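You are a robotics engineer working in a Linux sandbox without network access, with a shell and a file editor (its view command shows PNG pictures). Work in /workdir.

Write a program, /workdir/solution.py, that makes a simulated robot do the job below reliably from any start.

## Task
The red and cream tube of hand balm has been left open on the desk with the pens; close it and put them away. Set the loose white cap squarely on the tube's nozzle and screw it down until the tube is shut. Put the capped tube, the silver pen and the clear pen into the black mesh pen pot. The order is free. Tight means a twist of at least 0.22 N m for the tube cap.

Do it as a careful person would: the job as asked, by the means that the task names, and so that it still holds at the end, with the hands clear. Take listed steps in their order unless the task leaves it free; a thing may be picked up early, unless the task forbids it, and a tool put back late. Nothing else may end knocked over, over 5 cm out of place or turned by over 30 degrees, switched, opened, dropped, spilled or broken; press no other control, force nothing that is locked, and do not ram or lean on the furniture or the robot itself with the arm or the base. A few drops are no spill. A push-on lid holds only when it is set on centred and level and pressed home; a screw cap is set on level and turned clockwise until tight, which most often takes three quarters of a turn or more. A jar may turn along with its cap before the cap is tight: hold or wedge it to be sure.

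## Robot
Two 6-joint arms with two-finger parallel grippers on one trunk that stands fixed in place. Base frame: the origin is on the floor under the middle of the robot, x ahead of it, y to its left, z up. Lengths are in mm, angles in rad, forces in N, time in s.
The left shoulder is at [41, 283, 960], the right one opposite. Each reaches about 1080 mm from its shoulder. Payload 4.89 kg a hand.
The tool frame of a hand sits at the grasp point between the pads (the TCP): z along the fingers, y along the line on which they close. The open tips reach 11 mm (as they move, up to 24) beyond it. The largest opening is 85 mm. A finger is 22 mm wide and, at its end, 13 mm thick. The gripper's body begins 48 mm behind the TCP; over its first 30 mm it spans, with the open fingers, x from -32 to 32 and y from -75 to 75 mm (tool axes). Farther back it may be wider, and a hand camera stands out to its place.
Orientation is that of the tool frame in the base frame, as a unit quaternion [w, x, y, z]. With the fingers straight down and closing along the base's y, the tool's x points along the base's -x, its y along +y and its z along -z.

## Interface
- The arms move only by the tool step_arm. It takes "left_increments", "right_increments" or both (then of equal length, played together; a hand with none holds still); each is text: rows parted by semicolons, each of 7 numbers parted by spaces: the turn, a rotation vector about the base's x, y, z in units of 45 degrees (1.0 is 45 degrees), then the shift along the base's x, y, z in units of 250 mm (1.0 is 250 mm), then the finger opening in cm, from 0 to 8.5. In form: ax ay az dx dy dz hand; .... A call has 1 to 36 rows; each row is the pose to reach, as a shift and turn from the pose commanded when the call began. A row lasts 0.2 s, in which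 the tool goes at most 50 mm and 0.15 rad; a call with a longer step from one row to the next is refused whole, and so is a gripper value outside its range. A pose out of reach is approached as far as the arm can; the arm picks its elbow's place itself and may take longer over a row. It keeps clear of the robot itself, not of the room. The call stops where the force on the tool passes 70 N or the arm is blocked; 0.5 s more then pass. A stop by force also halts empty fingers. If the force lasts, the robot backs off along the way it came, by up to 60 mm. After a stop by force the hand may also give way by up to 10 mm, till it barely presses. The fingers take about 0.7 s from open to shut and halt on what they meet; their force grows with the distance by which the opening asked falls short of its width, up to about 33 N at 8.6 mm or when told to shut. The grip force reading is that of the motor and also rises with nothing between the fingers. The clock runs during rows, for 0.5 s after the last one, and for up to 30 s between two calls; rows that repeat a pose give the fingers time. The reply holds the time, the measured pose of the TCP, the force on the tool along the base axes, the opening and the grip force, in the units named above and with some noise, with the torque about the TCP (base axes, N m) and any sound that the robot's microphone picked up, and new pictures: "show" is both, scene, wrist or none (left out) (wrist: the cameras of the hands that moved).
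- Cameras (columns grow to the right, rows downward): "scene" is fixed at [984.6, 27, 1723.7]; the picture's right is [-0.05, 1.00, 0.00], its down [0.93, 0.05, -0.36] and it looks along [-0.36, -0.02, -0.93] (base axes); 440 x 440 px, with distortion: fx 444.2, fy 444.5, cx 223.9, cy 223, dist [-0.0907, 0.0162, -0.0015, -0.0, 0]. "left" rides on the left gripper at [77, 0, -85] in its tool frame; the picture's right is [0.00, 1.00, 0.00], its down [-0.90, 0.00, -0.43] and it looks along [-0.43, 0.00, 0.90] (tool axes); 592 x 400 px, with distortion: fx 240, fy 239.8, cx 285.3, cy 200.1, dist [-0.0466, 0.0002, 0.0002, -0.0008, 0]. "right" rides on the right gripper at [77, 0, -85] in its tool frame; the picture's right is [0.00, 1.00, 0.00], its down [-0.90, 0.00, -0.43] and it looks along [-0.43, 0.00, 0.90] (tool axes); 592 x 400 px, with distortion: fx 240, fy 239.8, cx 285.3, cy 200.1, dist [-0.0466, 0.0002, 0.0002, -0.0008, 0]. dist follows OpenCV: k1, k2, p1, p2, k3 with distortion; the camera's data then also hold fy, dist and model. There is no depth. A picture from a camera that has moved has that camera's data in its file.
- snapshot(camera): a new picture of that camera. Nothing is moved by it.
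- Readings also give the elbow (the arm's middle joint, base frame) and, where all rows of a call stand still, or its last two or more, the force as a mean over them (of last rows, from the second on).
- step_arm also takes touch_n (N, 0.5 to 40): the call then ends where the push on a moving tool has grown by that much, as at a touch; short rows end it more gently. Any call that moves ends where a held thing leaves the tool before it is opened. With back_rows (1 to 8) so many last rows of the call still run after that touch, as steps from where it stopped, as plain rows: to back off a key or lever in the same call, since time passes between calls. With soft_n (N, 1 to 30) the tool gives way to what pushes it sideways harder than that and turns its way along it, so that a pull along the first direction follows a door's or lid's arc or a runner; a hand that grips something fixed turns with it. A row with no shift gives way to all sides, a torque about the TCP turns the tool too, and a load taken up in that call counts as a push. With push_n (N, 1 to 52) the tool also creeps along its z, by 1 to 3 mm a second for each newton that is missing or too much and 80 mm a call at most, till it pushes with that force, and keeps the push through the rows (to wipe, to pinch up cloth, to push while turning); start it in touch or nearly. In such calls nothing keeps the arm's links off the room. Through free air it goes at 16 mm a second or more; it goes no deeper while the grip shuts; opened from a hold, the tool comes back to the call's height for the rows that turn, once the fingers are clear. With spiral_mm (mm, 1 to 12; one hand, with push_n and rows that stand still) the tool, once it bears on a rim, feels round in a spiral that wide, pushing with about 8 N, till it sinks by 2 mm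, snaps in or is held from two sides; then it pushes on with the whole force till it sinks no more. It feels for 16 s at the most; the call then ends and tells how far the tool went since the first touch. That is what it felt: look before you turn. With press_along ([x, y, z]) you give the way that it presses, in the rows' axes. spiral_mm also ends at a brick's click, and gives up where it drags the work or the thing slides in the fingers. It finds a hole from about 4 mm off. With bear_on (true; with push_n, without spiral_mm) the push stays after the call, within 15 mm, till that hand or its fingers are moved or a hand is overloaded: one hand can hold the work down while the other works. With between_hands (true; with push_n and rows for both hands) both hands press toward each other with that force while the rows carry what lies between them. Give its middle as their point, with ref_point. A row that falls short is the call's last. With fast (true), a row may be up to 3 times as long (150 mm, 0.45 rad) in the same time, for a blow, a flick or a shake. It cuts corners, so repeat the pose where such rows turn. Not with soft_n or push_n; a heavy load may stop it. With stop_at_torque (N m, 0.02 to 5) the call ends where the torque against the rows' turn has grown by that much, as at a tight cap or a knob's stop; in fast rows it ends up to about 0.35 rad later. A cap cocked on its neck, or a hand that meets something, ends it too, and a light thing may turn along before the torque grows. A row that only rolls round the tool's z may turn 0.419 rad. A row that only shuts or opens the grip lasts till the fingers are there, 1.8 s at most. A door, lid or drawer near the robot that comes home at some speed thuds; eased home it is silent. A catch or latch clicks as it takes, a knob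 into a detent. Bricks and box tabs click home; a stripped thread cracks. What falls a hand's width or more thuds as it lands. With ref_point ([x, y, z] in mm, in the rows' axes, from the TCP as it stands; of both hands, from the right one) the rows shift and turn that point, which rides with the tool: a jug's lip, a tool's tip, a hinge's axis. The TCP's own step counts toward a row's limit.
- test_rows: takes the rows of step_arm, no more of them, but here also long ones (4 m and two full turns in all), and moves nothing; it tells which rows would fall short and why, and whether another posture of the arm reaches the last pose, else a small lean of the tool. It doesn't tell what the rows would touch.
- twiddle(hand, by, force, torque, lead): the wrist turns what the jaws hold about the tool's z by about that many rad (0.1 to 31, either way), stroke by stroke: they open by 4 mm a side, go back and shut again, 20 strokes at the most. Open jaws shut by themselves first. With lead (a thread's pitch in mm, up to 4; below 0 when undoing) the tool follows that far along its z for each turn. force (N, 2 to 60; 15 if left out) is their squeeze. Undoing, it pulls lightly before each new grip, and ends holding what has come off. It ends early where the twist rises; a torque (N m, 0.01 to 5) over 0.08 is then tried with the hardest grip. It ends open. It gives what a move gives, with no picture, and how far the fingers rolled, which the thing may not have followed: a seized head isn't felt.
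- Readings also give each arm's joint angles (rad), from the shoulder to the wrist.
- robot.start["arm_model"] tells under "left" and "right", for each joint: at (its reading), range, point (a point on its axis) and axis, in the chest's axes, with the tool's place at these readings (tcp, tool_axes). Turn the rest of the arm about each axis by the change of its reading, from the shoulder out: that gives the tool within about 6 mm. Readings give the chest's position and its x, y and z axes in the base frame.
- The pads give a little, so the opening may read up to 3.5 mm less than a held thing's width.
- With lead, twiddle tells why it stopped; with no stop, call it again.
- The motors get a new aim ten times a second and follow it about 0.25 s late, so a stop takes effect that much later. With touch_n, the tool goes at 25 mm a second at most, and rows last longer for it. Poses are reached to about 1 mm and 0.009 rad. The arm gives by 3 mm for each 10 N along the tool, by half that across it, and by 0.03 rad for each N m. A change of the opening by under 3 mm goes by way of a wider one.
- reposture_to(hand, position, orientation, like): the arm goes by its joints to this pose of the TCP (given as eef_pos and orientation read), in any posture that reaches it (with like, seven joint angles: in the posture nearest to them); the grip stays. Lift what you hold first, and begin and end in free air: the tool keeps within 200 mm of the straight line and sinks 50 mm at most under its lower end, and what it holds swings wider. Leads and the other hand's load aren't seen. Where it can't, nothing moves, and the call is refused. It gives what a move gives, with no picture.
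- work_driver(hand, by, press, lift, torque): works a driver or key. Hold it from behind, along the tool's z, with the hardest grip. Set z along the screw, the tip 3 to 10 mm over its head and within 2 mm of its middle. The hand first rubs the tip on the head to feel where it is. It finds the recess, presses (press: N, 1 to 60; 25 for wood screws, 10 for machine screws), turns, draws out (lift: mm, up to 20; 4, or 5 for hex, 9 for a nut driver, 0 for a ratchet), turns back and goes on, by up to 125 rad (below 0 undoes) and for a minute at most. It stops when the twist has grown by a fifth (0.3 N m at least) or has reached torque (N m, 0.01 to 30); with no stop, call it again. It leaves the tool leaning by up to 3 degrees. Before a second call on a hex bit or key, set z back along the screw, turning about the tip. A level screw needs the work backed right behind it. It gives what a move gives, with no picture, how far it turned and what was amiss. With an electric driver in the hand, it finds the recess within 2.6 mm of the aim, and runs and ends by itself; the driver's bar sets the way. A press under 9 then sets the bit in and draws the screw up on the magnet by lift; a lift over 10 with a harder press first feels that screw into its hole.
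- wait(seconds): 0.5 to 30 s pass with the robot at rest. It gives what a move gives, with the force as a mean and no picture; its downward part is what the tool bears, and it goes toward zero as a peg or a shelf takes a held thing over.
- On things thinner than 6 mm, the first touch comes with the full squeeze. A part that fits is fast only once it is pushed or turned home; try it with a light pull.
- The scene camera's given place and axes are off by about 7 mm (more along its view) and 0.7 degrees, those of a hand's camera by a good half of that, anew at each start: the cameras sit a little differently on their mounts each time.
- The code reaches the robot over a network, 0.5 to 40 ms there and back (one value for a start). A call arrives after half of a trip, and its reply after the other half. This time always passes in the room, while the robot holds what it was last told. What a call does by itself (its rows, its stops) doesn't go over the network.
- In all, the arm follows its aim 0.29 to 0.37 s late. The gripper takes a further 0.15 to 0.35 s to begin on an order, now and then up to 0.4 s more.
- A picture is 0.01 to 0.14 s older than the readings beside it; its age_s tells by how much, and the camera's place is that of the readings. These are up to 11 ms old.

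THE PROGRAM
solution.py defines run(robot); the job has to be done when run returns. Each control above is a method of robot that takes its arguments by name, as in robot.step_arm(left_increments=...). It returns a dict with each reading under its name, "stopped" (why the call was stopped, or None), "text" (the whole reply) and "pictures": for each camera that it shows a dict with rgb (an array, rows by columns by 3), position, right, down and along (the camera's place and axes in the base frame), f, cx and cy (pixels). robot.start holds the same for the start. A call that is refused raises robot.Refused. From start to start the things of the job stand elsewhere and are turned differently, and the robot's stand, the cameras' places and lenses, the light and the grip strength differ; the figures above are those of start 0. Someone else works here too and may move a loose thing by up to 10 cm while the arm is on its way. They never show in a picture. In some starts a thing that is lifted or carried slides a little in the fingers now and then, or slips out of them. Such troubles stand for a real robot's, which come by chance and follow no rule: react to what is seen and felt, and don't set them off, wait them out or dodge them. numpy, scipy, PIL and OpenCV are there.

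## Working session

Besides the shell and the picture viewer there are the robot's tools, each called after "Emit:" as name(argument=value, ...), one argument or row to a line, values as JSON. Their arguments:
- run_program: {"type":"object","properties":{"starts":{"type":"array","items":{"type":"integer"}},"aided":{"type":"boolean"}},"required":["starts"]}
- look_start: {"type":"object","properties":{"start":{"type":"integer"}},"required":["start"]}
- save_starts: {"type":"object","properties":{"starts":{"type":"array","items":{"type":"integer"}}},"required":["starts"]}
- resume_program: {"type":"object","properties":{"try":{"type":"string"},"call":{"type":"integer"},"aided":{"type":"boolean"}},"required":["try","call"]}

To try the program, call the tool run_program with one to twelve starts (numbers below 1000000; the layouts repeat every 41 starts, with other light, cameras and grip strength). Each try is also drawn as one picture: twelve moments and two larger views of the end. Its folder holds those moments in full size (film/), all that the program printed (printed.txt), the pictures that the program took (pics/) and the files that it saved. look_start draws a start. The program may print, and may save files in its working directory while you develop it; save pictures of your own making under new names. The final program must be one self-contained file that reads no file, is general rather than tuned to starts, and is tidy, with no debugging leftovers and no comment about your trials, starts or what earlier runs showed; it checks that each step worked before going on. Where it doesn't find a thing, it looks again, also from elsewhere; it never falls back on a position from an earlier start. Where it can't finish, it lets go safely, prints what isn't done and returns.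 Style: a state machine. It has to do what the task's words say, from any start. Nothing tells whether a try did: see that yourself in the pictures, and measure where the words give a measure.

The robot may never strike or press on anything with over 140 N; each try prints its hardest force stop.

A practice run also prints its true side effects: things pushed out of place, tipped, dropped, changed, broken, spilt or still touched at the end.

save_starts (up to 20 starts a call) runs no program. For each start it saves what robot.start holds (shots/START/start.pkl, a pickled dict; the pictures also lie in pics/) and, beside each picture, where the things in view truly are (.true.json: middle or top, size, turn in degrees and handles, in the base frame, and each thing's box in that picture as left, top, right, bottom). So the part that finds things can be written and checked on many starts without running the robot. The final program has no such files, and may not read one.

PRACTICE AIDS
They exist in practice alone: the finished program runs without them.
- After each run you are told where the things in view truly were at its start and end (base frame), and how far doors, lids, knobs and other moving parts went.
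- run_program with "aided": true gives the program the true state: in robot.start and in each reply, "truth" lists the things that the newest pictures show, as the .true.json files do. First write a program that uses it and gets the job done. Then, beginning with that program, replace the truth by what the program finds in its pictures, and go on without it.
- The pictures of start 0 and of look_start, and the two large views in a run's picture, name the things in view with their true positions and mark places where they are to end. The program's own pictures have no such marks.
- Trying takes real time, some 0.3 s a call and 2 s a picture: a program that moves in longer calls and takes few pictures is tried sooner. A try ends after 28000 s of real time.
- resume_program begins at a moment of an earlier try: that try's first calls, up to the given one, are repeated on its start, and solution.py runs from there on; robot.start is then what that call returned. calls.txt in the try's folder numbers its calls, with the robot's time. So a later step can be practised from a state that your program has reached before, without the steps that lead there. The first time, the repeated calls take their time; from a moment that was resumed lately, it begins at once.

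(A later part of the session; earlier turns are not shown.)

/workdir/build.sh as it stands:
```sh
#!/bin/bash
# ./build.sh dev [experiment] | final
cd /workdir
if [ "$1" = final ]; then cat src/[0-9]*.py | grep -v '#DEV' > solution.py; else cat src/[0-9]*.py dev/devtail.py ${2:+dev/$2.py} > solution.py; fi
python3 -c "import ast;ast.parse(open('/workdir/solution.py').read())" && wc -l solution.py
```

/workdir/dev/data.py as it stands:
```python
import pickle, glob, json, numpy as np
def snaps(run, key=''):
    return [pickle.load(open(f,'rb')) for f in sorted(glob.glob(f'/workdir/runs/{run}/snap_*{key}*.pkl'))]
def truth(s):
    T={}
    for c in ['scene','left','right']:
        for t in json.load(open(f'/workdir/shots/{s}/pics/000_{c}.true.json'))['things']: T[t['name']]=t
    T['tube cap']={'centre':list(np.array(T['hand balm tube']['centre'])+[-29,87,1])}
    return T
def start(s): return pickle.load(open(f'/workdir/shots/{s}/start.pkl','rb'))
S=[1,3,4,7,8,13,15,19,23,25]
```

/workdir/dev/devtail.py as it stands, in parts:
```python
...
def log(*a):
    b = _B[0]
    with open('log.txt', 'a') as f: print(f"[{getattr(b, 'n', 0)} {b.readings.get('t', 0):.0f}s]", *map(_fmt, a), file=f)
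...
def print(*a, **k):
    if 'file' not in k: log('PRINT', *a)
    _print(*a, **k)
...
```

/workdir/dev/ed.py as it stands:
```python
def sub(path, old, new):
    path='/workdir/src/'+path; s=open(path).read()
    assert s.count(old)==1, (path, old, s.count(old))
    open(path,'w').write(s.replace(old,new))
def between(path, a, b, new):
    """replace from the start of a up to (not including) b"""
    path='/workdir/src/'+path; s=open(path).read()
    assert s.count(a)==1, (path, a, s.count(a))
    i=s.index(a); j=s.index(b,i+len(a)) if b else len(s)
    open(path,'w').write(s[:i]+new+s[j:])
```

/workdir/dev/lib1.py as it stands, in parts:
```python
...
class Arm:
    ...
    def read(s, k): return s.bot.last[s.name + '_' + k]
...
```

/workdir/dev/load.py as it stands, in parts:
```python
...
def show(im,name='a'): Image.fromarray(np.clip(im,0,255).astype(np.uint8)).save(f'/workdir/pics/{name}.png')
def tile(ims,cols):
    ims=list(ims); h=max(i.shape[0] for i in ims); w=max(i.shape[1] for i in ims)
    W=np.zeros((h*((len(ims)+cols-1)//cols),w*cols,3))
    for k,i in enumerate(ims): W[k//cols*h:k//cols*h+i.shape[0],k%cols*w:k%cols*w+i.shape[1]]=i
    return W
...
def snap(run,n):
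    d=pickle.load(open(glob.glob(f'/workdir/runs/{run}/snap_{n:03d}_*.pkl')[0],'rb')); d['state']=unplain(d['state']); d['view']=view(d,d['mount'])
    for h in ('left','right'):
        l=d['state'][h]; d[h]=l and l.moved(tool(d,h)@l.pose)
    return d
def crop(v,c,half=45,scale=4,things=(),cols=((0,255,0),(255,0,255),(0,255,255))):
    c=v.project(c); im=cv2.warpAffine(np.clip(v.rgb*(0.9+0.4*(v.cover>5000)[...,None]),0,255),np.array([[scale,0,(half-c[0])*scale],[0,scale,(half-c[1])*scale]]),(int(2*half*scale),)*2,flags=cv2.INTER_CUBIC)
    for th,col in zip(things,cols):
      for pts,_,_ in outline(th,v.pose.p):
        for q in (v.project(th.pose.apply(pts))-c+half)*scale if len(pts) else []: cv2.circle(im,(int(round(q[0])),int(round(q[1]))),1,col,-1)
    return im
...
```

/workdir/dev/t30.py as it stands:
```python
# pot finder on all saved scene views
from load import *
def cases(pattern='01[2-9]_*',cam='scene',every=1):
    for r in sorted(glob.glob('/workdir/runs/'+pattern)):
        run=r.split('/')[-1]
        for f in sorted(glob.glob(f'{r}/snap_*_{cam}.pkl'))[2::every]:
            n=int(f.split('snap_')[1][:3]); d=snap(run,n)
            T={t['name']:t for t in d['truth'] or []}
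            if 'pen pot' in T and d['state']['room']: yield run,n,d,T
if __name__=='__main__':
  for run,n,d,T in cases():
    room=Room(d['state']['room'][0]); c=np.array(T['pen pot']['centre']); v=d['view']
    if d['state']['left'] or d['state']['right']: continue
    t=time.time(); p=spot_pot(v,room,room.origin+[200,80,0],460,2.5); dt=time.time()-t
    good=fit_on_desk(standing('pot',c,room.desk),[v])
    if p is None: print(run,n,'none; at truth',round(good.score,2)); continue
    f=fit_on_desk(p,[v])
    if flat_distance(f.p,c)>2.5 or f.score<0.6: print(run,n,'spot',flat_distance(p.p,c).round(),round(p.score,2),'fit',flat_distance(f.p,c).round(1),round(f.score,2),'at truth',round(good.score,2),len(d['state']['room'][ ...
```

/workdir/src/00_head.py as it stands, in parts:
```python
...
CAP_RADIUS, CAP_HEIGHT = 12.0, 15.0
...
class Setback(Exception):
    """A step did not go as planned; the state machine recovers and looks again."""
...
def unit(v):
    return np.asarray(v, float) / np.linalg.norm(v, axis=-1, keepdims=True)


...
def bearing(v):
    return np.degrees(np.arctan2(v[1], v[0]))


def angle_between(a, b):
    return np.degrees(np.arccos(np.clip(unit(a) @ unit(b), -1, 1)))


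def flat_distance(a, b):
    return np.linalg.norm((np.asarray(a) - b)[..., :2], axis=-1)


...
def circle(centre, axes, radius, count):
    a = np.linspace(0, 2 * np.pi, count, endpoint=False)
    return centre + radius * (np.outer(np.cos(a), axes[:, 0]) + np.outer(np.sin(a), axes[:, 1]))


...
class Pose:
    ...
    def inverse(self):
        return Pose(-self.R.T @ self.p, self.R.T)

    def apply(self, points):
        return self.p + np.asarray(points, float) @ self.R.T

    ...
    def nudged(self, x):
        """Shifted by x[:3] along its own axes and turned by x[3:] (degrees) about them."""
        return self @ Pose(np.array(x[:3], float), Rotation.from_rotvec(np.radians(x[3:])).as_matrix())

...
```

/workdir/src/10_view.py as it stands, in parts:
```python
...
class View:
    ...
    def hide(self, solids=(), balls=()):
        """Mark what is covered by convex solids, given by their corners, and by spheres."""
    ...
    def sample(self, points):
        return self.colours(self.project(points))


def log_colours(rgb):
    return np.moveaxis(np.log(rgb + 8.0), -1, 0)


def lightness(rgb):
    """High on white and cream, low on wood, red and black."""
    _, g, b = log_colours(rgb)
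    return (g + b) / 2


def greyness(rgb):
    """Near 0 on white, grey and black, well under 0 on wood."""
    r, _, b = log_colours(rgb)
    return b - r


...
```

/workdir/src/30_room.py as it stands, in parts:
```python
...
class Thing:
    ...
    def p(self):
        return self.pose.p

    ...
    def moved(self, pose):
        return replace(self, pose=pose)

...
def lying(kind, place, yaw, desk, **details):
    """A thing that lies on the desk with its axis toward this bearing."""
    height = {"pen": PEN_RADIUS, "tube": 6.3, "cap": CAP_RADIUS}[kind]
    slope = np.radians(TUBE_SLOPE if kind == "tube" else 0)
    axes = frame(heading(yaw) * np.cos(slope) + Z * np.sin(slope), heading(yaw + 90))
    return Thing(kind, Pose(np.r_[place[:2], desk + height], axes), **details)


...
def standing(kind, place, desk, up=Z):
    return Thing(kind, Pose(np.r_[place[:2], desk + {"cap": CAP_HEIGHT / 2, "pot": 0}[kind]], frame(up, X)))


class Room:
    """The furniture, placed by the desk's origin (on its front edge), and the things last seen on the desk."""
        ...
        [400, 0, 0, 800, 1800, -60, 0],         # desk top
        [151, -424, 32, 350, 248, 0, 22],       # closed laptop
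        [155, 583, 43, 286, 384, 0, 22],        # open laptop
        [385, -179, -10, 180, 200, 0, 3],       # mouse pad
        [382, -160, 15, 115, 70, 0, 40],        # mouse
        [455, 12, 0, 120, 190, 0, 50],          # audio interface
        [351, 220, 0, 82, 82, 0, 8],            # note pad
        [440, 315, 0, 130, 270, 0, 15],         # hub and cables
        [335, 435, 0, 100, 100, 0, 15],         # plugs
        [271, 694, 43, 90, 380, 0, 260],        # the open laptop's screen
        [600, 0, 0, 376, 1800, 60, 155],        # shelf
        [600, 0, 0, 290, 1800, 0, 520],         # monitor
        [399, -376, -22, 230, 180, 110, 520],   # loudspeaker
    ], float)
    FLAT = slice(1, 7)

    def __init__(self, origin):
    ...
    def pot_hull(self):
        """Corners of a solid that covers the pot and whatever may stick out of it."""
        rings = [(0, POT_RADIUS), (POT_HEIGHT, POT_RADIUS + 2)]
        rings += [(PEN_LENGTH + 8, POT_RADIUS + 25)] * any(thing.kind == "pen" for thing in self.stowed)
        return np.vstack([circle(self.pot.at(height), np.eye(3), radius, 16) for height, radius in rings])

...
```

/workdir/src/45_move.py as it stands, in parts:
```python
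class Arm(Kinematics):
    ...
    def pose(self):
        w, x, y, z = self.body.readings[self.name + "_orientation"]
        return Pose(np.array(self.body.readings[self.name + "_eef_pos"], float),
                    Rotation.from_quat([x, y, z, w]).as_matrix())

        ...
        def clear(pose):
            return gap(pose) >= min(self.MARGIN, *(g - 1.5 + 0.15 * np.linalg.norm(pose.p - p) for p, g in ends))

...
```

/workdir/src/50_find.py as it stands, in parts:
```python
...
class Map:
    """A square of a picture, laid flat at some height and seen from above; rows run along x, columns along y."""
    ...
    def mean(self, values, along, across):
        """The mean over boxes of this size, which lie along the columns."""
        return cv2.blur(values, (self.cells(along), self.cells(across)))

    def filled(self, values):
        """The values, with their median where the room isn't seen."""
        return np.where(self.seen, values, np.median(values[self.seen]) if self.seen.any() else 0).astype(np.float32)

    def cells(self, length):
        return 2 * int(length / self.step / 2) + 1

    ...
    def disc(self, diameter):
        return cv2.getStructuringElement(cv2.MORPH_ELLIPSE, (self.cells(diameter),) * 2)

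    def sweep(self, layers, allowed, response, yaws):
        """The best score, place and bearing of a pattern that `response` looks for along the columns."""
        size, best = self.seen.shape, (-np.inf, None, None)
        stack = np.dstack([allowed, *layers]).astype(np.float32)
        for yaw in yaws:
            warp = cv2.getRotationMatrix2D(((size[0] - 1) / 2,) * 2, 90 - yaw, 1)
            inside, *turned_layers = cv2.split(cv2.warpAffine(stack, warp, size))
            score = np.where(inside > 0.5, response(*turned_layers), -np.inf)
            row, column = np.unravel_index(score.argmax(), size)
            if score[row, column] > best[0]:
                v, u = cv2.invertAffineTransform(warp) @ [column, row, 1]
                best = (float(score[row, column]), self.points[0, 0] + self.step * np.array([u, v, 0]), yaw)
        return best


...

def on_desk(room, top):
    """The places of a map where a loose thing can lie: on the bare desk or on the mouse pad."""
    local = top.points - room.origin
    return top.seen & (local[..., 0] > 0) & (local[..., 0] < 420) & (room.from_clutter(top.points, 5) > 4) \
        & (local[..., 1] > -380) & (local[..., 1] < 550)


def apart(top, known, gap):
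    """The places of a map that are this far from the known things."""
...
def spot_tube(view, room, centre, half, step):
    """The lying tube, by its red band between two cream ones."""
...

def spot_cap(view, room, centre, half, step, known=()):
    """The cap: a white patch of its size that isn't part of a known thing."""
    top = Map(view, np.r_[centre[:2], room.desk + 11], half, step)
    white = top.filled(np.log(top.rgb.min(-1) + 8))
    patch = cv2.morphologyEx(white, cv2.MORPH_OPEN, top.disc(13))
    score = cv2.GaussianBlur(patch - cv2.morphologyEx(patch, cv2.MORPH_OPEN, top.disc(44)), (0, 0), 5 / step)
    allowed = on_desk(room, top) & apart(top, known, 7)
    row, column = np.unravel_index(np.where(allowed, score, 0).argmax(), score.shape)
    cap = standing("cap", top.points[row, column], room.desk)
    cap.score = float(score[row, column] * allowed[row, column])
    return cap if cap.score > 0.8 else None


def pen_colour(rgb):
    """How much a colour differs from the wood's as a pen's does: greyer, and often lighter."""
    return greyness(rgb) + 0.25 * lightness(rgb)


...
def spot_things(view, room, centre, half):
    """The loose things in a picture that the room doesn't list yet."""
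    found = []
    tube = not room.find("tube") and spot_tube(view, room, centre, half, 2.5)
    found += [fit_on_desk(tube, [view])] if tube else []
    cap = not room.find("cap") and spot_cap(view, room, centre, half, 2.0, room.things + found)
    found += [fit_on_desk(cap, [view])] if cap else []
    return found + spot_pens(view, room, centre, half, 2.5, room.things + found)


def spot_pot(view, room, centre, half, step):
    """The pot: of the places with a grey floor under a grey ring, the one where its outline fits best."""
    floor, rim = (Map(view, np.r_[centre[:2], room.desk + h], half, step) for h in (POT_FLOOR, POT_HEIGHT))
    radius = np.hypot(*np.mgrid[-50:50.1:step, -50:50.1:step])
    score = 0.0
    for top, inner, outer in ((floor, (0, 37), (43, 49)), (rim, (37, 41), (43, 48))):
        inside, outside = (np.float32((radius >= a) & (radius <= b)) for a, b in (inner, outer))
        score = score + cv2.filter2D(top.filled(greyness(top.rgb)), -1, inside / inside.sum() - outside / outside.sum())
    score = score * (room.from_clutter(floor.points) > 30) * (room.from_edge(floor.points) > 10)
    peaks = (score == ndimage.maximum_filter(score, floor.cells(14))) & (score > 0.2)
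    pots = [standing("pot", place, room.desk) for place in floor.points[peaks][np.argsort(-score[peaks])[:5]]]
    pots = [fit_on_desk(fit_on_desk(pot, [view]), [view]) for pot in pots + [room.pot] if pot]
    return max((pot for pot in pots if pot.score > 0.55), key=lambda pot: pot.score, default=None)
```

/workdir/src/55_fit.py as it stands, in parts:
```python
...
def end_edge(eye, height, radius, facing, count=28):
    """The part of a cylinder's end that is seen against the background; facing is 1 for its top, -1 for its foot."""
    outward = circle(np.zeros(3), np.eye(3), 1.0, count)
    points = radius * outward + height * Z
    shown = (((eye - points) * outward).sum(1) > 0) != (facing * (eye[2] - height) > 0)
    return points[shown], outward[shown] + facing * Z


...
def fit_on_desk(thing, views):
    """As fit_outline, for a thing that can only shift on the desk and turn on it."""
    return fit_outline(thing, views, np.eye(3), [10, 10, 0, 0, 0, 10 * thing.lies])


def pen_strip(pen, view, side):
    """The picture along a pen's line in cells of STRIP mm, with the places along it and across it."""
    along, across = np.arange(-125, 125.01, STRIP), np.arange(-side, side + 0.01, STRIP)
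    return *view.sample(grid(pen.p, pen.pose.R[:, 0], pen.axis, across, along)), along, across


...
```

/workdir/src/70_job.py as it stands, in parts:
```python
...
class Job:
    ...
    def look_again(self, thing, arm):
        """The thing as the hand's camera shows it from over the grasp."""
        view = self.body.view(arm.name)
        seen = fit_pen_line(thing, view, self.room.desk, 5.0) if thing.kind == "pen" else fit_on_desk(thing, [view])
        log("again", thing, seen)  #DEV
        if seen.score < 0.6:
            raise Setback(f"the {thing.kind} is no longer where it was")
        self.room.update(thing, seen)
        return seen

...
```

```bash
cd /workdir/dev; python3 - <<'E'
from load import *
ims=[]
for run,n in (('017_start0',34),('017_start1',32),('017_start9',34),('017_start16',33),('017_start16',64),('017_start16',96),('017_start16',129)):
    d=snap(run,n); cap=[t for t in d['state']['room'][2] if t.kind=='cap'][0]
    f=fit_on_desk(cap,[d['view']]); ims.append(crop(d['view'],cap.p,half=40,scale=2,things=[f]))
run='017_start16'; ims.append(ims[0]*0)
for f in sorted(glob.glob(f'/workdir/runs/{run}/snap_*.pkl')):
    n=int(f.split('snap_')[1][:3])
    if n<45 or n in (64,96,129): continue
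    d=snap(run,n); cap=[t for t in d['state']['room'][2] if t.kind=='cap'][0]
    c=[t for t in d['truth'] if t['name']=='tube cap']
    sc=d['cam']=='scene'
    print(n,d['cam'],cap.p,c and (c[0]['centre'],c[0]['yaw'],c[0]['tilt']), angle_between(cap.p-d['view'].pose.p,-Z).round(), bearing(cap.p-d['view'].pose.p).round())
    ims.append(crop(d['view'],cap.p,half=16 if sc else 40,scale=5 if sc else 2))
show(tile(ims,8))
E
```

```text
51 left [879.71 128.44 767.71] ([879.0, 128.0, 765.0], -30.0, 90) 10.0 55.0
55 right [879.71 128.44 767.71] ([879.0, 128.0, 765.0], -30.0, 90) 47.0 46.0
59 left [879.71 128.44 767.71] ([879.0, 128.0, 765.0], -30.0, 90) 39.0 -42.0
62 scene [879.71 128.44 767.71] [] 6.0 144.0
84 left [880.87 130.16 763.41] ([881.0, 133.0, 760.0], 34.0, 180) 10.0 56.0
88 right [880.87 130.16 763.41] ([881.0, 133.0, 760.0], 34.0, 180) 46.0 46.0
92 left [880.87 130.16 763.41] ([881.0, 133.0, 760.0], 34.0, 180) 40.0 -43.0
94 scene [880.87 130.16 763.41] [] 6.0 143.0
116 left [879.39 130.13 766.08] ([885.0, 128.0, 765.0], -30.0, 90) 10.0 10.0
121 right [879.39 130.13 766.08] ([885.0, 128.0, 765.0], -30.0, 90) 46.0 46.0
125 left [879.39 130.13 766.08] ([885.0, 128.0, 765.0], -30.0, 90) 39.0 -44.0
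127 scene [879.39 130.13 766.08] [] 6.0 143.0
148 left [879.99 128.71 761.37] ([880.0, 130.0, 760.0], -39.0, 0) 10.0 8.0
153 right [879.99 128.71 761.37] ([880.0, 130.0, 760.0], -39.0, 0) 47.0 48.0
157 left [879.99 128.71 761.37] ([880.0, 130.0, 760.0], -39.0, 0) 39.0 -44.0
159 scene [879.99 128.71 761.37] [] 6.0 144.0
```

View /workdir/pics/a.png

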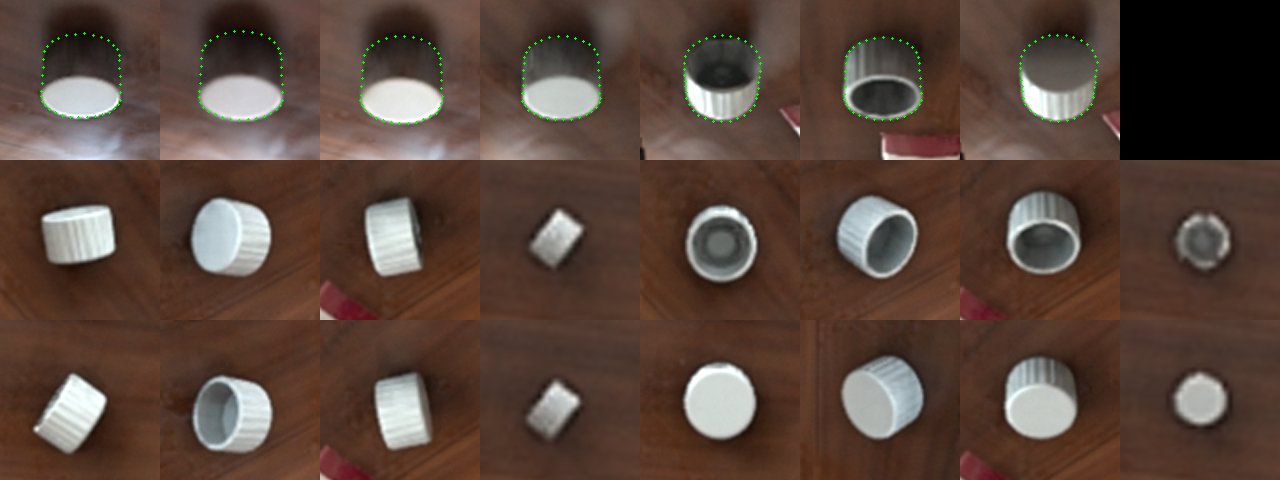

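```bash
cd /workdir/dev; python3 - <<'E'
from ed import *
sub('55_fit.py','''def pen_strip(''','''def fit_cap(cap, views, desk):
    """The cap, standing or on its side, whichever fits best. Which end is open is left undecided."""
    ways = [standing("cap", cap.p, desk)] + [lying("cap", cap.p, yaw, desk) for yaw in range(0, 180, 30)]
    return fit_on_desk(max((fit_on_desk(way, views) for way in ways), key=lambda way: way.score), views)


def face_cap(cap, views):
    """The cap, turned end for end if need be, or None if no end is in view. Its mouth is a rim round a darker inside."""
    votes = []
    for view, facing in itertools.product(views, (1, -1)):
        eye, level = cap.pose.inverse().apply(view.pose.p), facing * CAP_HEIGHT / 2
        slant = facing * unit(eye - level * Z)[2]
        if slant > 0.3:
            rim = (end_edge(eye, level, 1.0, facing)[0] * [1, 1, 0])[None] * np.linspace(10, 12, 9)[:, None, None]
            inside = np.array([circle(np.zeros(3), np.eye(3), radius, 24) for radius in (3, 5, 7, 8)])
            rim, inside = (lightness(view.sample(cap.pose.apply(points + level * Z))[0]) for points in (rim, inside))
            hollow = np.median(rim.max(0)) - np.percentile(inside, 25)
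            face_cap.debug.append((facing, round(slant, 2), round(hollow, 2)))  #DEV
            votes.append(facing * slant * np.clip(0.17 - hollow, -0.17, 0.17))
    return cap.moved(cap.pose.nudged([0, 0, 0, 180 * (sum(votes) < 0), 0, 0])) if votes else None
face_cap.debug = []  #DEV


def pen_strip(''')
sub('70_job.py','''        if seen.score < 0.6:
            raise Setback(f"the {thing.kind} is no longer''','''        if seen.score < (0.4 if thing.kind == "cap" else 0.6):      # the hand's shadow can hide half of the cap
            raise Setback(f"the {thing.kind} is no longer''')
E
cd ..; ./build.sh dev exp1
```

```text
1966 solution.py
```

Emit:
run_program(
  starts=[0,1,50,27],
  aided=true,
)

```text
start 0: the program ran to its end; ended at 355 s after 159 calls; force stops 0; side effects: none; picture: runs/018_start0/film.png
truly, at the start (base frame, mm): hand balm tube middle [799.0, 143.0, 759.0], turned -1.0 degrees; pen pot middle [724.0, -132.0, 802.0], turned 34.0 degrees; silver pen middle [827.0, 35.0, 758.0], turned -35.0 degrees; clear pen middle [932.0, 59.0, 758.0], turned 109.0 degrees
truly, at the end (base frame, mm): hand balm tube middle [799.0, 143.0, 759.0], turned -1.0 degrees; pen pot middle [724.0, -132.0, 802.0], turned 34.0 degrees; silver pen middle [827.0, 35.0, 758.0], turned -35.0 degrees; clear pen middle [932.0, 59.0, 758.0], turned 109.0 degrees
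truly, parts that move: volume knob turns from 0 (shut) to 270 (open) degrees: 0 at the start, 0 to 0 on the way, 0 at the end; mic gain knob turns from 0 (shut) to 270 (open) degrees: 0 at the start, 0 to 0 on the way, 0 at the end; line gain knob turns from 0 (shut) to 270 (open) degrees: 0 at the start, 0 to 0 on the way, 0 at the end; monitor screen turns from 0 (shut) to 16 (open) degrees: -0 at the start, -0 to -0 on the way, -0 at the end; bench side speaker power button slides from 0 (shut) to 2 (open) mm: -0 at the start, -0 to -0 on the way, -0 at the end; mouse click button slides from 0 (shut) to 1 (open) mm: -0 at the start, -0 to -0 on the way, -0 at the end; earbud case lid turns from 0 (shut) to 100 (open) degrees: -0 at the start, -0 to -0 on the way, -0 at the end; monitor dimmer button slides from 0 (shut) to 2 (open) mm: -0 at the start, -0 to -0 on the way, -0 at the end

start 1: the program ran to its end; ended at 358 s after 156 calls; force stops 0; side effects: none; picture: runs/018_start1/film.png
truly, at the start (base frame, mm): hand balm tube middle [799.0, 93.0, 759.0], turned -1.0 degrees; pen pot middle [793.0, -30.0, 802.0], turned -168.0 degrees; silver pen middle [882.0, -87.0, 758.0], turned 109.0 degrees; clear pen middle [917.0, 131.0, 758.0], turned 89.0 degrees; tube cap middle [770.0, 180.0, 760.0], turned -90.0 degrees
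truly, at the end (base frame, mm): hand balm tube middle [799.0, 93.0, 759.0], turned -1.0 degrees; pen pot middle [793.0, -30.0, 802.0], turned -168.0 degrees; silver pen middle [882.0, -87.0, 758.0], turned 109.0 degrees; clear pen middle [917.0, 131.0, 758.0], turned 89.0 degrees
truly, parts that move: volume knob turns from 0 (shut) to 270 (open) degrees: 0 at the start, 0 to 0 on the way, 0 at the end; mic gain knob turns from 0 (shut) to 270 (open) degrees: 0 at the start, 0 to 0 on the way, 0 at the end; line gain knob turns from 0 (shut) to 270 (open) degrees: 0 at the start, 0 to 0 on the way, 0 at the end; monitor screen turns from 0 (shut) to 16 (open) degrees: -0 at the start, -0 to -0 on the way, -0 at the end; monitor dimmer button slides from 0 (shut) to 2 (open) mm: -0 at the start, -0 to -0 on the way, -0 at the end; monitor brighter button slides from 0 (shut) to 2 (open) mm: -0 at the start, -0 to -0 on the way, -0 at the end; bench side speaker power button slides from 0 (shut) to 2 (open) mm: -0 at the start, -0 to -0 on the way, -0 at the end; clear pen button slides from 0 (shut) to 4 (open) mm: -0 at the start, -0 to -0 on the way, -0 at the end

start 50: the program ran to its end; ended at 354 s after 159 calls; force stops 0; side effects: none; picture: runs/018_start50/film.png
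truly, at the start (base frame, mm): hand balm tube middle [799.0, 93.0, 759.0], turned -1.0 degrees; pen pot middle [785.0, -136.0, 802.0], turned 157.0 degrees; silver pen middle [912.0, -148.0, 758.0], turned -84.0 degrees; clear pen middle [956.0, 36.0, 758.0], turned 68.0 degrees; tube cap middle [770.0, 180.0, 760.0], turned -90.0 degrees
truly, at the end (base frame, mm): hand balm tube middle [799.0, 93.0, 759.0], turned -1.0 degrees; pen pot middle [785.0, -136.0, 802.0], turned 157.0 degrees; silver pen middle [912.0, -148.0, 758.0], turned -84.0 degrees; clear pen middle [956.0, 36.0, 758.0], turned 68.0 degrees
truly, parts that move: volume knob turns from 0 (shut) to 270 (open) degrees: 0 at the start, 0 to 0 on the way, 0 at the end; mic gain knob turns from 0 (shut) to 270 (open) degrees: 0 at the start, 0 to 0 on the way, 0 at the end; line gain knob turns from 0 (shut) to 270 (open) degrees: 0 at the start, 0 to 0 on the way, 0 at the end; monitor screen turns from 0 (shut) to 16 (open) degrees: -0 at the start, -0 to -0 on the way, -0 at the end; monitor dimmer button slides from 0 (shut) to 2 (open) mm: -0 at the start, -0 to -0 on the way, -0 at the end; bench side speaker power button slides from 0 (shut) to 2 (open) mm: -0 at the start, -0 to -0 on the way, -0 at the end; mouse click button slides from 0 (shut) to 1 (open) mm: -0 at the start, -0 to -0 on the way, -0 at the end; laptop second ctrl key slides from 0 (shut) to 1 (open) mm: -0 at the start, -0 to -0 on the way, -0 at the end

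start 27: the program ran to its end; ended at 364 s after 160 calls; force stops 0; side effects: none; picture: runs/018_start27/film.png
truly, at the start (base frame, mm): hand balm tube middle [899.0, 93.0, 759.0], turned -1.0 degrees; pen pot middle [812.0, -113.0, 802.0], turned 12.0 degrees; silver pen middle [1028.0, -51.0, 758.0], turned -58.0 degrees; clear pen middle [987.0, 154.0, 758.0], turned 107.0 degrees; grey laptop lid middle [907.0, -450.0, 770.0], turned to -0.0 degrees (shut 0.0, open 105.0); grey laptop middle [908.0, -451.0, 759.0], turned -147.0 degrees
truly, at the end (base frame, mm): hand balm tube middle [899.0, 93.0, 759.0], turned -1.0 degrees; pen pot middle [812.0, -113.0, 802.0], turned 12.0 degrees; silver pen middle [1028.0, -51.0, 758.0], turned -58.0 degrees; clear pen middle [987.0, 154.0, 758.0], turned 107.0 degrees
truly, parts that move: grey laptop lid turns from 0 (shut) to 105 (open) degrees: -0 at the start, -0 to -0 on the way, -0 at the end; volume knob turns from 0 (shut) to 270 (open) degrees: 0 at the start, 0 to 0 on the way, 0 at the end; mic gain knob turns from 0 (shut) to 270 (open) degrees: 0 at the start, 0 to 0 on the way, 0 at the end; line gain knob turns from 0 (shut) to 270 (open) degrees: 0 at the start, 0 to 0 on the way, 0 at the end; monitor screen turns from 0 (shut) to 16 (open) degrees: -0 at the start, -0 to -0 on the way, -0 at the end; mouse click button slides from 0 (shut) to 1 (open) mm: -0 at the start, -0 to -0 on the way, -0 at the end; clear pen button slides from 0 (shut) to 4 (open) mm: -0 at the start, -0 to -0 on the way, -0 at the end; monitor dimmer button slides from 0 (shut) to 2 (open) mm: -0 at the start, -0 to -0 on the way, -0 at the end
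```

```bash
cd /workdir/dev; cat > t33.py <<'E'
from load import *
rng=np.random.default_rng(0)
def truecap(d):
    c=[t for t in d['truth'] if t['name']=='tube cap']; return c and c[0]
for run in ('017_start16','018_start0','018_start1','018_start50','018_start27'):
    ns=[int(l[1:].split()[0]) for l in open(f'/workdir/runs/{run}/log.txt') if 'VIEW' in l]
    scenes=[int(f.split('snap_')[1][:3]) for f in sorted(glob.glob(f'/workdir/runs/{run}/snap_*_scene.pkl'))]
    for k in range(0,len(ns),3):
        ds=[snap(run,n) for n in ns[k:k+3]]; T=truecap(ds[0]); c=np.array(T['centre']); o,pot,things,_=ds[0]['state']['room']
        belief=[t for t in things if t.kind=='cap'][0]
        room=Room(o); room.pot=pot
        sv=snap(run,min(n for n in scenes if n>ns[k]))['view']; sv.hide([room.pot_hull()])
        sp=spot_cap(sv,room,o+[200,80,0],460,2.0,[t for t in things if t.kind=='tube'])
        out=f"{run[4:]} t{T['tilt']} y{T['yaw']:.0f} scene:"+('none' if not sp else f"{flat_distance(sp.p,c):.0f} {sp.score:.2f} {fit_cap(sp,[sv],o[2]).score:.2f}")
        for j in (1,2):
            views=[ds[0]['view'],ds[j]['view']]; face_cap.debug.clear()
            f=fit_cap(standing('cap',c+rng.normal(0,3,3),o[2]),views,o[2]); g=face_cap(f,views)
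            out+=f" | {flat_distance(f.p,c):.1f} s{f.score:.2f} "+(f"{bearing(g.axis)*g.lies:.0f}/{angle_between(g.axis,Z):.0f}" if g else 'undecided')+' '+' '.join(f'{s}:{h:.2f}' for _,s,h in face_cap.debug)
        print(out)
E
python3 t33.py
```

```text
start16 t90 y-30 scene:2 1.14 1.00 | 1.5 s1.00 -121/90 0.67:-0.07 | 1.7 s0.91 undecided 
start16 t180 y34 scene:none | 1.5 s1.00 -0/180 0.98:0.86 0.67:0.94 | 1.8 s1.00 -0/180 0.98:0.85 0.75:0.91
start16 t90 y-30 scene:2 1.12 1.00 | 0.9 s0.99 60/90 0.67:0.53 | 1.2 s0.83 undecided 
start16 t0 y-39 scene:2 1.32 1.00 | 1.5 s1.00 0/0 0.98:-0.01 0.66:0.00 | 1.5 s1.00 0/0 0.98:-0.01 0.76:0.00
start0 t90 y-60 scene:1 0.92 1.00 | 1.0 s1.00 -150/90 0.56:-0.10 | 0.9 s1.00 undecided 
start0 t180 y-22 scene:none | 0.9 s1.00 -0/180 0.98:0.90 0.78:0.84 | 0.6 s0.99 -0/180 0.98:0.92 0.75:1.03
start0 t90 y-60 scene:1 0.86 1.00 | 1.0 s0.97 30/90 0.57:0.54 | 1.0 s0.93 undecided 
start0 t0 y-102 scene:1 1.03 0.92 | 1.2 s1.00 0/0 0.98:-0.01 0.78:-0.01 | 1.1 s0.97 0/0 0.98:-0.02 0.74:0.03
start1 t90 y-60 scene:2 1.04 1.00 | 0.6 s1.00 -150/90 0.56:-0.07 | 0.8 s1.00 undecided 
start1 t180 y-51 scene:none | 0.5 s1.00 -0/180 0.98:0.96 0.77:0.94 | 0.9 s0.99 -0/180 0.98:0.97 0.76:0.99
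start1 t90 y-60 scene:2 0.99 1.00 | 1.3 s0.95 30/90 0.56:0.60 | 1.2 s0.88 undecided 
start1 t0 y-67 scene:2 1.11 1.00 | 1.3 s1.00 0/0 0.99:-0.01 0.79:-0.01 | 1.3 s0.99 0/0 0.99:-0.01 0.76:-0.01
start50 t90 y-60 scene:1 1.37 1.00 | 0.6 s1.00 -150/90 0.58:-0.01 | 0.7 s1.00 undecided 
start50 t180 y-50 scene:none | 0.9 s1.00 -0/180 0.98:0.92 0.76:0.93 | 1.0 s0.99 -0/180 0.98:0.92 0.74:0.96
start50 t90 y-60 scene:2 1.35 1.00 | 1.8 s1.00 30/90 0.57:0.50 | 1.7 s1.00 undecided 
start50 t0 y-69 scene:1 1.52 0.92 | 1.5 s1.00 0/0 0.98:-0.01 0.78:-0.01 | 1.4 s1.00 0/0 0.98:-0.01 0.76:0.03
start27 t90 y-30 scene:4 1.05 1.00 | 0.7 s1.00 -121/90 0.69:-0.02 | 0.6 s1.00 undecided 
start27 t180 y32 scene:none | 0.5 s1.00 -0/180 0.98:0.84 0.68:0.82 | 0.7 s1.00 -0/180 0.98:0.85 0.76:0.94
start27 t90 y-15 scene:4 0.99 1.00 | 1.0 s1.00 74/90 0.64:0.35 | 1.2 s0.99 undecided 
start27 t0 y-58 scene:1 1.31 1.00 | 0.4 s1.00 0/0 0.98:-0.00 0.67:-0.04 | 0.5 s1.00 0/0 0.98:-0.01 0.76:0.00
```

```bash
cd /workdir/dev; python3 - <<'E'
from ed import *
between('50_find.py','def spot_cap(','def pen_colour(','''def spot_cap(view, room, centre, half, step, known):
    """The cap: a white patch or ring of its size and outline that isn't part of a known thing."""
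    top = Map(view, np.r_[centre[:2], room.desk + 11], half, step)
    white = top.filled(np.log(top.rgb.min(-1) + 8))
    patch = cv2.morphologyEx(white, cv2.MORPH_OPEN, top.disc(13))
    score = cv2.GaussianBlur(patch - cv2.morphologyEx(patch, cv2.MORPH_OPEN, top.disc(44)), (0, 0), 5 / step)
    places = top.peaks(score * (on_desk(room, top) & apart(top, known, 7)), 0.3)[:3]
    caps = [fit_cap(standing("cap", place, room.desk), [view], room.desk) for place in places]
    spot_cap.debug = caps  #DEV
    return best_of(caps, 0.65)


''')
sub('50_find.py','''    peaks = (score == ndimage.maximum_filter(score, floor.cells(14))) & (score > 0.2)
    pots = [standing("pot", place, room.desk) for place in floor.points[peaks][np.argsort(-score[peaks])[:5]]]
    pots = [fit_on_desk(fit_on_desk(pot, [view]), [view]) for pot in pots + [room.pot] if pot]
    return max((pot for pot in pots if pot.score > 0.55), key=lambda pot: pot.score, default=None)
''','''    pots = [standing("pot", place, room.desk) for place in floor.peaks(score, 0.2)[:5]] + [room.pot]
    return best_of([fit_on_desk(fit_on_desk(pot, [view]), [view]) for pot in pots if pot], 0.55)
''')
sub('50_find.py','''    def sweep(self''','''    def peaks(self, score, least):
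        """The places where the score has a peak of at least this height, the highest first."""
        found = (score == ndimage.maximum_filter(score, self.cells(14))) & (score > least)
        return self.points[found][np.argsort(-score[found])]

    def sweep(self''')
sub('50_find.py','''def on_desk(room, top):''','''def best_of(things, least):
    return max((thing for thing in things if thing.score > least), key=lambda thing: thing.score, default=None)


def on_desk(room, top):''')
sub('50_find.py','''    found += [fit_on_desk(cap, [view])] if cap else []''','''    found += [cap] if cap else []''')
E
cat > t34.py <<'E'
from t30 import *
import collections
seen=collections.Counter()
for run,n,d,T in cases('01[4-9]_*'):
    st=d['state']
    if st['left'] or st['right']: continue
    o,pot,things,stowed=st['room']; room=Room(o); room.pot=standing('pot',T['pen pot']['centre'],o[2]); room.stowed=stowed; v=d['view']; v.hide([room.pot_hull()])
    seen[run]+=1
    if seen[run]>7: continue
    tube=spot_tube(v,room,o+[200,80,0],460,2.5); known=[fit_on_desk(tube,[v])] if tube else []
    cap=spot_cap(v,room,o+[200,80,0],460,2.0,known)
    tt=T.get('hand balm tube'); 
    s=' '.join(f'{(c.p-o)[:2].round()}{c.score:.2f}' for c in spot_cap.debug if c.score>0.45 and not (c is cap and c.score>0.85))
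    if s or (tube and known[0].score<0.7) or (not cap and tube): print(run,n,'tube',known and round(known[0].score,2),'cap',cap and round(cap.score,2),s)
E
timeout 560 python3 t34.py | awk '{k=$1; c[k]++; if(c[k]<=4)print}'
```

```text
014_start1 27 tube 0.83 cap 1.0 [289. 421.]0.74
014_start1 46 tube 0.82 cap 0.95 [289. 421.]0.72
014_start1 105 tube [] cap 0.72 [289. 421.]0.72 [316. 243.]0.53
014_start1 127 tube [] cap 0.71 [289. 421.]0.71 [316. 243.]0.53
014_start16 29 tube 0.91 cap 1.0 [ 353. -366.]0.50
014_start16 50 tube 0.89 cap 1.0 [ 351. -382.]0.58
014_start16 88 tube 0.84 cap 1.0 [ 351. -381.]0.67
014_start16 149 tube [] cap None [ 351. -380.]0.59
014_start25 28 tube 0.9 cap 0.89 [289. 421.]0.47 [314. 240.]0.55
014_start25 49 tube 0.9 cap 0.92 [289. 421.]0.50 [314. 240.]0.55
014_start25 104 tube 0.84 cap None [289. 422.]0.47 [314. 240.]0.55 [315. 187.]0.51
014_start25 136 tube 0.79 cap 0.71 [289. 421.]0.50 [313. 239.]0.58 [121. 220.]0.71
014_start4 28 tube 0.84 cap 1.0 [ 334. -297.]0.72 [ 334. -297.]0.72
014_start4 46 tube 0.85 cap 0.95 [ 334. -297.]0.72 [ 334. -297.]0.72
014_start4 67 tube 0.84 cap 1.0 [ 335. -297.]0.72 [ 325. -320.]0.67
014_start4 123 tube [] cap 0.72 [ 334. -297.]0.72 [ 334. -297.]0.71
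016_start2 139 tube [] cap None [409. -78.]0.47
016_start2 176 tube [] cap None [412. -80.]0.48
016_start2 196 tube [] cap None [409. -78.]0.47
016_start3 30 tube 0.83 cap 0.97 [ 349. -377.]0.50 [ 319. -334.]0.75
016_start3 48 tube 0.83 cap 0.92 [ 349. -377.]0.51 [ 319. -334.]0.74
016_start3 85 tube 0.84 cap 0.92 [ 349. -377.]0.49 [ 319. -335.]0.74
016_start3 153 tube 0.73 cap 0.75 [ 349. -377.]0.50 [ 319. -334.]0.75
016_start66 30 tube 0.91 cap 1.0 [ 383. -311.]0.46
016_start66 50 tube 0.93 cap 1.0 [ 383. -311.]0.48 [ 373. -337.]0.48
016_start66 126 tube [] cap None [ 381. -311.]0.51
016_start66 152 tube [] cap None [290. 421.]0.47
016_start7 47 tube 0.9 cap 0.97 [288. 420.]0.59
016_start7 120 tube [] cap None [288. 420.]0.56
016_start7 139 tube [] cap None [288. 420.]0.58
016_start7 158 tube [] cap None [288. 420.]0.58
016_start8 29 tube 0.89 cap 1.0 [ 332. -346.]0.61
016_start8 50 tube 0.88 cap 1.0 [ 332. -346.]0.61
016_start8 90 tube 0.82 cap 1.0 [ 332. -346.]0.57
016_start8 127 tube 0.85 cap 0.97 [ 332. -346.]0.60
016_start9 31 tube 0.91 cap 1.0 [ 341. -346.]0.58
016_start9 52 tube 0.91 cap 1.0 [ 343. -340.]0.59
016_start9 130 tube [] cap None [ 342. -340.]0.58 [ 260. -151.]0.53
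016_start9 155 tube [] cap None [ 343. -340.]0.53
017_start1 29 tube 0.82 cap 1.0 [292. 420.]0.71
017_start1 37 tube 0.84 cap 1.0 [292. 420.]0.71
017_start16 31 tube 0.9 cap 1.0 [ 351. -379.]0.59
017_start16 62 tube 0.92 cap 1.0 [ 353. -377.]0.50
017_start16 94 tube 0.9 cap None [ 327. -337.]0.63
017_start16 127 tube 0.9 cap 1.0 [ 350. -376.]0.57
017_start9 31 tube 0.91 cap 1.0 [ 341. -346.]0.53
017_start9 39 tube 0.91 cap 1.0 [ 342. -340.]0.61
018_start0 31 tube 0.86 cap 0.92 [ 303. -323.]0.46
018_start0 94 tube 0.89 cap None 
018_start1 30 tube 0.82 cap 1.0 [289. 421.]0.71
018_start1 61 tube 0.86 cap 1.0 [289. 421.]0.71
018_start1 94 tube 0.85 cap 0.72 [289. 420.]0.72 [313. 240.]0.53
018_start1 124 tube 0.85 cap 1.0 [289. 421.]0.71
018_start27 95 tube 0.96 cap None [409. -81.]0.50
018_start50 29 tube 0.79 cap 0.89 [292. 420.]0.82
018_start50 62 tube 0.79 cap 1.0 [292. 420.]0.83
018_start50 96 tube 0.79 cap 0.83 [292. 420.]0.83
018_start50 126 tube 0.8 cap 1.0 [292. 420.]0.83
```

```bash
cd /workdir/dev; python3 - <<'E'
from load import *
ims=[]
for run,n in (('018_start50',96),('014_start4',67)):
    d=snap(run,n); o=d['state']['room'][0]; room=Room(o); v=d['view']
    top=Map(v,np.r_[(o+[200,80,0])[:2],o[2]+11],460,1.5); al=on_desk(room,top)
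    im=np.clip(top.rgb*1.3,0,255); im[cv2.morphologyEx(al.astype(np.uint8),cv2.MORPH_GRADIENT,np.ones((2,2)))>0]=(0,255,0)
    ims.append(im[150:480])
show(tile(ims,2))
for run,n in (('018_start50',96),('018_start0',94),('018_start1',94),('018_start27',95),('017_start16',94)):
    d=snap(run,n); o=d['state']['room'][0]; v=d['view']; cap=[t for t in d['state']['room'][2] if t.kind=='cap'][0]
    top=Map(v,np.r_[cap.p[:2],o[2]+11],60,2.0)
    white = top.filled(np.log(top.rgb.min(-1) + 8)); step=2
    patch = cv2.morphologyEx(white, cv2.MORPH_OPEN, top.disc(13))
    score = cv2.GaussianBlur(patch - cv2.morphologyEx(patch, cv2.MORPH_OPEN, top.disc(44)), (0, 0), 5 / step)
    print(run,score[25:36,25:36].max(),white[30,20:41].round(1),greyness(top.rgb)[30,20:41:2].round(1),fit_cap(cap,[v],o[2]).score)
E
```

```text
018_start50 0.50655955 [3.4 3.6 4.4 4.8 4.9 4.7 4.2 3.9 4.1 4.3 4.2 4.  3.9 3.8 3.9 4.2 4.2 3.8 3.5 3.5 3.6] [-0.7 -0.2 -0.  -0.1 -0.1 -0.1 -0.1 -0.2 -0.3 -0.6 -0.7] 0.9736842105263158
018_start0 0.1886735 [3.9 3.9 4.1 4.6 4.9 4.9 4.5 4.1 4.2 4.3 4.3 4.3 4.2 4.1 4.1 4.3 4.6 4.5 4.  3.9 3.9] [-0.3 -0.1  0.   0.   0.   0.   0.   0.  -0.  -0.2 -0.3] 0.9210526315789473
018_start1 0.37379268 [3.9 3.9 4.  4.8 5.1 5.  4.7 4.2 4.2 4.3 4.3 4.3 4.2 4.1 4.2 4.3 4.5 4.3 4.  3.8 3.8] [-0.3 -0.1  0.1  0.1  0.1  0.1  0.1  0.1  0.  -0.2 -0.4] 1.0
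018_start27 0.27252594 [3.7 3.7 3.6 3.6 3.6 4.4 4.5 4.2 4.  4.  4.1 4.1 4.1 4.  3.8 4.  4.4 4.4 3.7 3.4 3.5] [-0.3 -0.3 -0.2  0.   0.1  0.   0.   0.  -0.  -0.1 -0.3] 0.868421052631579
017_start16 0.5150214 [3.7 3.7 3.6 3.7 4.1 4.6 4.5 4.3 4.2 4.3 4.4 4.4 4.3 4.2 4.2 4.4 4.8 4.6 3.8 3.6 3.7] [-0.4 -0.4 -0.2 -0.  -0.  -0.  -0.  -0.  -0.  -0.3 -0.4] 1.0
```

View /workdir/pics/a.png

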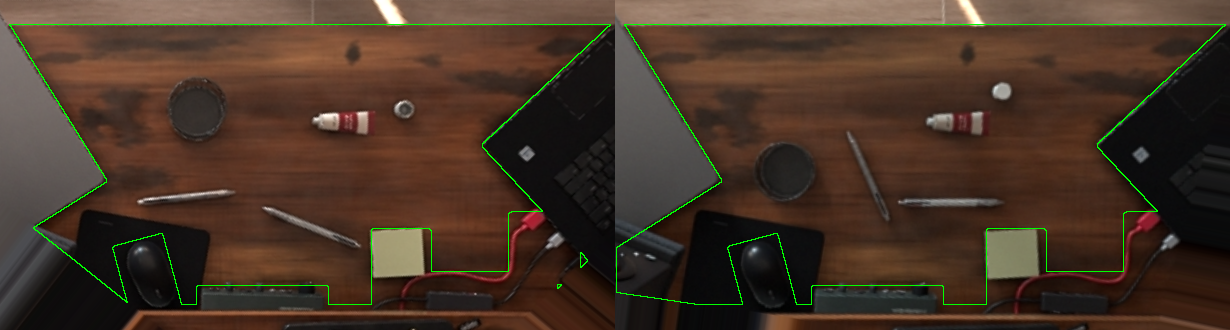

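```bash
cd /workdir/dev; python3 - <<'E'
from ed import *
between('50_find.py','def spot_cap(','def pen_colour(','''def whiteness(view, cap):
    """How much lighter than its surroundings the lightest part of the cap is, less any tint."""
    rings = np.array([circle(cap.p, view.pose.R, radius, 16) for radius in (3, 6, 9, 11, 19, 21)])
    rgb = view.sample(rings)[0]
    inside = rgb[:4].reshape(-1, 3)
    lightest = inside[np.argsort(lightness(inside))[-12:]].mean(0)
    return lightness(lightest) - np.median(lightness(rgb[4:])) - 2 * np.ptp(log_colours(lightest))


def spot_cap(view, room, centre, half, step, known):
    """The cap: a white patch or ring of its size and outline that isn't part of a known thing."""
    top = Map(view, np.r_[centre[:2], room.desk + 11], half, step)
    white = top.filled(np.log(top.rgb.min(-1) + 8) + greyness(top.rgb))
    patch = cv2.morphologyEx(white, cv2.MORPH_OPEN, top.disc(13))
    score = cv2.GaussianBlur(patch - cv2.morphologyEx(patch, cv2.MORPH_OPEN, top.disc(44)), (0, 0), 5 / step)
    places = top.peaks(score * (on_desk(room, top) & apart(top, known, 7)), 0.3)[:5]
    caps = [fit_on_desk(standing("cap", place, room.desk), [view]) for place in places]
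    spot_cap.debug = [(cap, whiteness(view, cap), fit_cap(cap, [view], room.desk).score) for cap in caps]  #DEV
    return best_of([fit_cap(cap, [view], room.desk) for cap in caps if whiteness(view, cap) > 0.3], 0.6)


''')
sub('30_room.py','[335, 435, 0, 100, 100, 0, 15],         # plugs','[330, 435, 0, 116, 100, 0, 15],         # plugs')
s=open('t34.py').read()
s=s[:s.index("    s=' '.join")]+'''    for c,w,f in spot_cap.debug:
        l=(c.p-o)[:2]; real=l[0]<260 and l[1]>0 and l[1]<330
        print('real' if real else 'false',run,n,l.round(),f'{w:.2f} {f:.2f}')
'''
open('t34.py','w').write(s)
E
timeout 560 python3 t34.py > /tmp/o.txt; grep -c real /tmp/o.txt; grep real /tmp/o.txt | awk '{print $(NF-1),$0}' | sort -n | head -14;  grep false /tmp/o.txt | awk '$NF>0.5{print $(NF-1),$0}' | sort -rn | awk '{k=$3; c[k]++; if(c[k]<=1)print}' | head -8
```

```text
25
0.74 real 014_start25 225 [150. 145.] 0.74 0.52
0.87 real 016_start2 67 [ 73. 174.] 0.87 1.00
0.89 real 014_start25 225 [150. 200.] 0.89 0.53
0.89 real 016_start2 50 [ 73. 174.] 0.89 1.00
0.91 real 016_start3 85 [ 41. 158.] 0.91 0.92
0.92 real 014_start1 46 [ 73. 223.] 0.92 0.95
0.94 real 014_start25 49 [ 50. 151.] 0.94 0.92
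0.94 real 016_start3 48 [ 50. 152.] 0.94 0.92
1.00 real 014_start1 105 [256. 171.] 1.00 0.33
1.01 real 014_start1 105 [201.   5.] 1.01 0.40
1.01 real 016_start2 29 [117. 228.] 1.01 1.00
1.04 real 014_start16 66 [ 75. 149.] 1.04 1.00
1.04 real 014_start16 88 [ 75. 149.] 1.04 1.00
1.05 real 014_start16 50 [ 75. 149.] 1.05 1.00
0.97 false 014_start25 201 [365. 190.] 0.97 0.55
0.76 false 016_start3 48 [321. 186.] 0.76 0.53
0.76 false 014_start4 189 [ 335. -297.] 0.76 0.71
0.73 false 014_start16 173 [320. 187.] 0.73 0.61
0.60 false 014_start1 150 [319. 188.] 0.60 0.55
0.49 false 016_start2 139 [319. 189.] 0.49 0.56
```

```bash
cd /workdir/dev; tail -3 /tmp/o.txt; (timeout 570 python3 t34.py > /tmp/o.txt 2>/tmp/e.txt &) ; sleep 5; cat /tmp/e.txt; uptime; free -m; ps aux --sort=-%cpu | head -4 | cut -c1-150
```

```text
false 016_start3 85 [ 321. -332.] 0.55 0.74
false 016_start3 85 [ 343. -375.] 0.29 0.53
false 016_start3 85 [321. 186.] 0.75 0.53 11:27:23 up  4:29,  0 users,  load average: 0.94, 1.01, 0.91
               total        used        free      shared  buff/cache   available
Mem:            3987         401        3402          13         406        3585
Swap:              0           0           0
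USER       PID %CPU %MEM    VSZ   RSS TTY      STAT START   TIME COMMAND
root         1  0.5  0.3  67540 13300 ?        S<Ll 06:58   1:27 /process_api --firecracker-init --addr 0.0.0.0:2024 --max-ws-buffer-size 32768 --bloc
```

```bash
cd /workdir/dev; pkill -f t34.py; python3 - <<'E'
from ed import *
between('50_find.py','    places = top.peaks(score * (on_desk(room, top) & apart(top, known, 7))','def pen_colour(','''    for place in top.peaks(score * (on_desk(room, top) & apart(top, known, 7)), 0.3)[:6]:
        cap = fit_on_desk(standing("cap", place, room.desk), [view])
        if whiteness(view, cap) > 0.4:
            cap = cap if cap.score > 0.9 else fit_cap(cap, [view], room.desk)
            if cap.score > 0.72:
                return cap
    return None


''')
E
cat > t35.py <<'E'
from load import *
import cProfile,pstats
for run,n in (('018_start50',96),('018_start0',94),('018_start1',94),('018_start27',95),('017_start16',94),('018_start0',62),('016_start8',127),('016_start8',237),('016_start8',284)):
    d=snap(run,n); o,pot,things,_=d['state']['room']; v=d['view']; room=Room(o); room.pot=pot; v.hide([room.pot_hull()])
    t=time.time(); tube=spot_tube(v,room,o+[200,80,0],460,2.5); t1=time.time(); c=spot_cap(v,room,o+[200,80,0],460,2.0,[tube])
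    print(run,n,c and (c.p.round(),round(c.score,2),round(whiteness(v,c),2),c.lies),round(t1-t,2),round(time.time()-t1,2))
pr=cProfile.Profile(); pr.enable()
for i in range(5): fit_cap(c,[v],o[2])
pr.disable(); pstats.Stats(pr).sort_stats('cumtime').print_stats(12)
E
python3 t35.py | cut -c1-150
```

```text
018_start50 96 (array([778., 176., 760.]), 0.97, np.float32(1.06), np.False_) 1.01 0.81
018_start0 94 (array([780., 231., 760.]), 0.92, np.float32(0.74), np.False_) 0.91 4.15
018_start1 94 (array([782., 176., 761.]), 1.0, np.float32(0.95), np.False_) 1.21 4.18
018_start27 95 (array([880., 181., 760.]), 0.87, np.float32(0.76), np.False_) 0.98 2.97
017_start16 94 (array([880., 132., 760.]), 1.0, np.float32(0.81), np.False_) 0.99 1.76Traceback (most recent call last):
  File "/workdir/dev/t35.py", line 4, in <module>
    d=snap(run,n); o,pot,things,_=d['state']['room']; v=d['view']; room=Room(o); room.pot=pot; v.hide([room.pot_hull()])
  File "/workdir/dev/load.py", line 42, in snap
    d=pickle.load(open(glob.glob(f'/workdir/runs/{run}/snap_{n:03d}_*.pkl')[0],'rb')); d['state']=unplain(d['state']); d['view']=view(d,d['mount'])
                       ~~~~~~~~~~~~~~~~~~~~~~~~~~~~~~~~~~~~~~~~~~~~~~~~~~~~^^^
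IndexError: list index out of range
```

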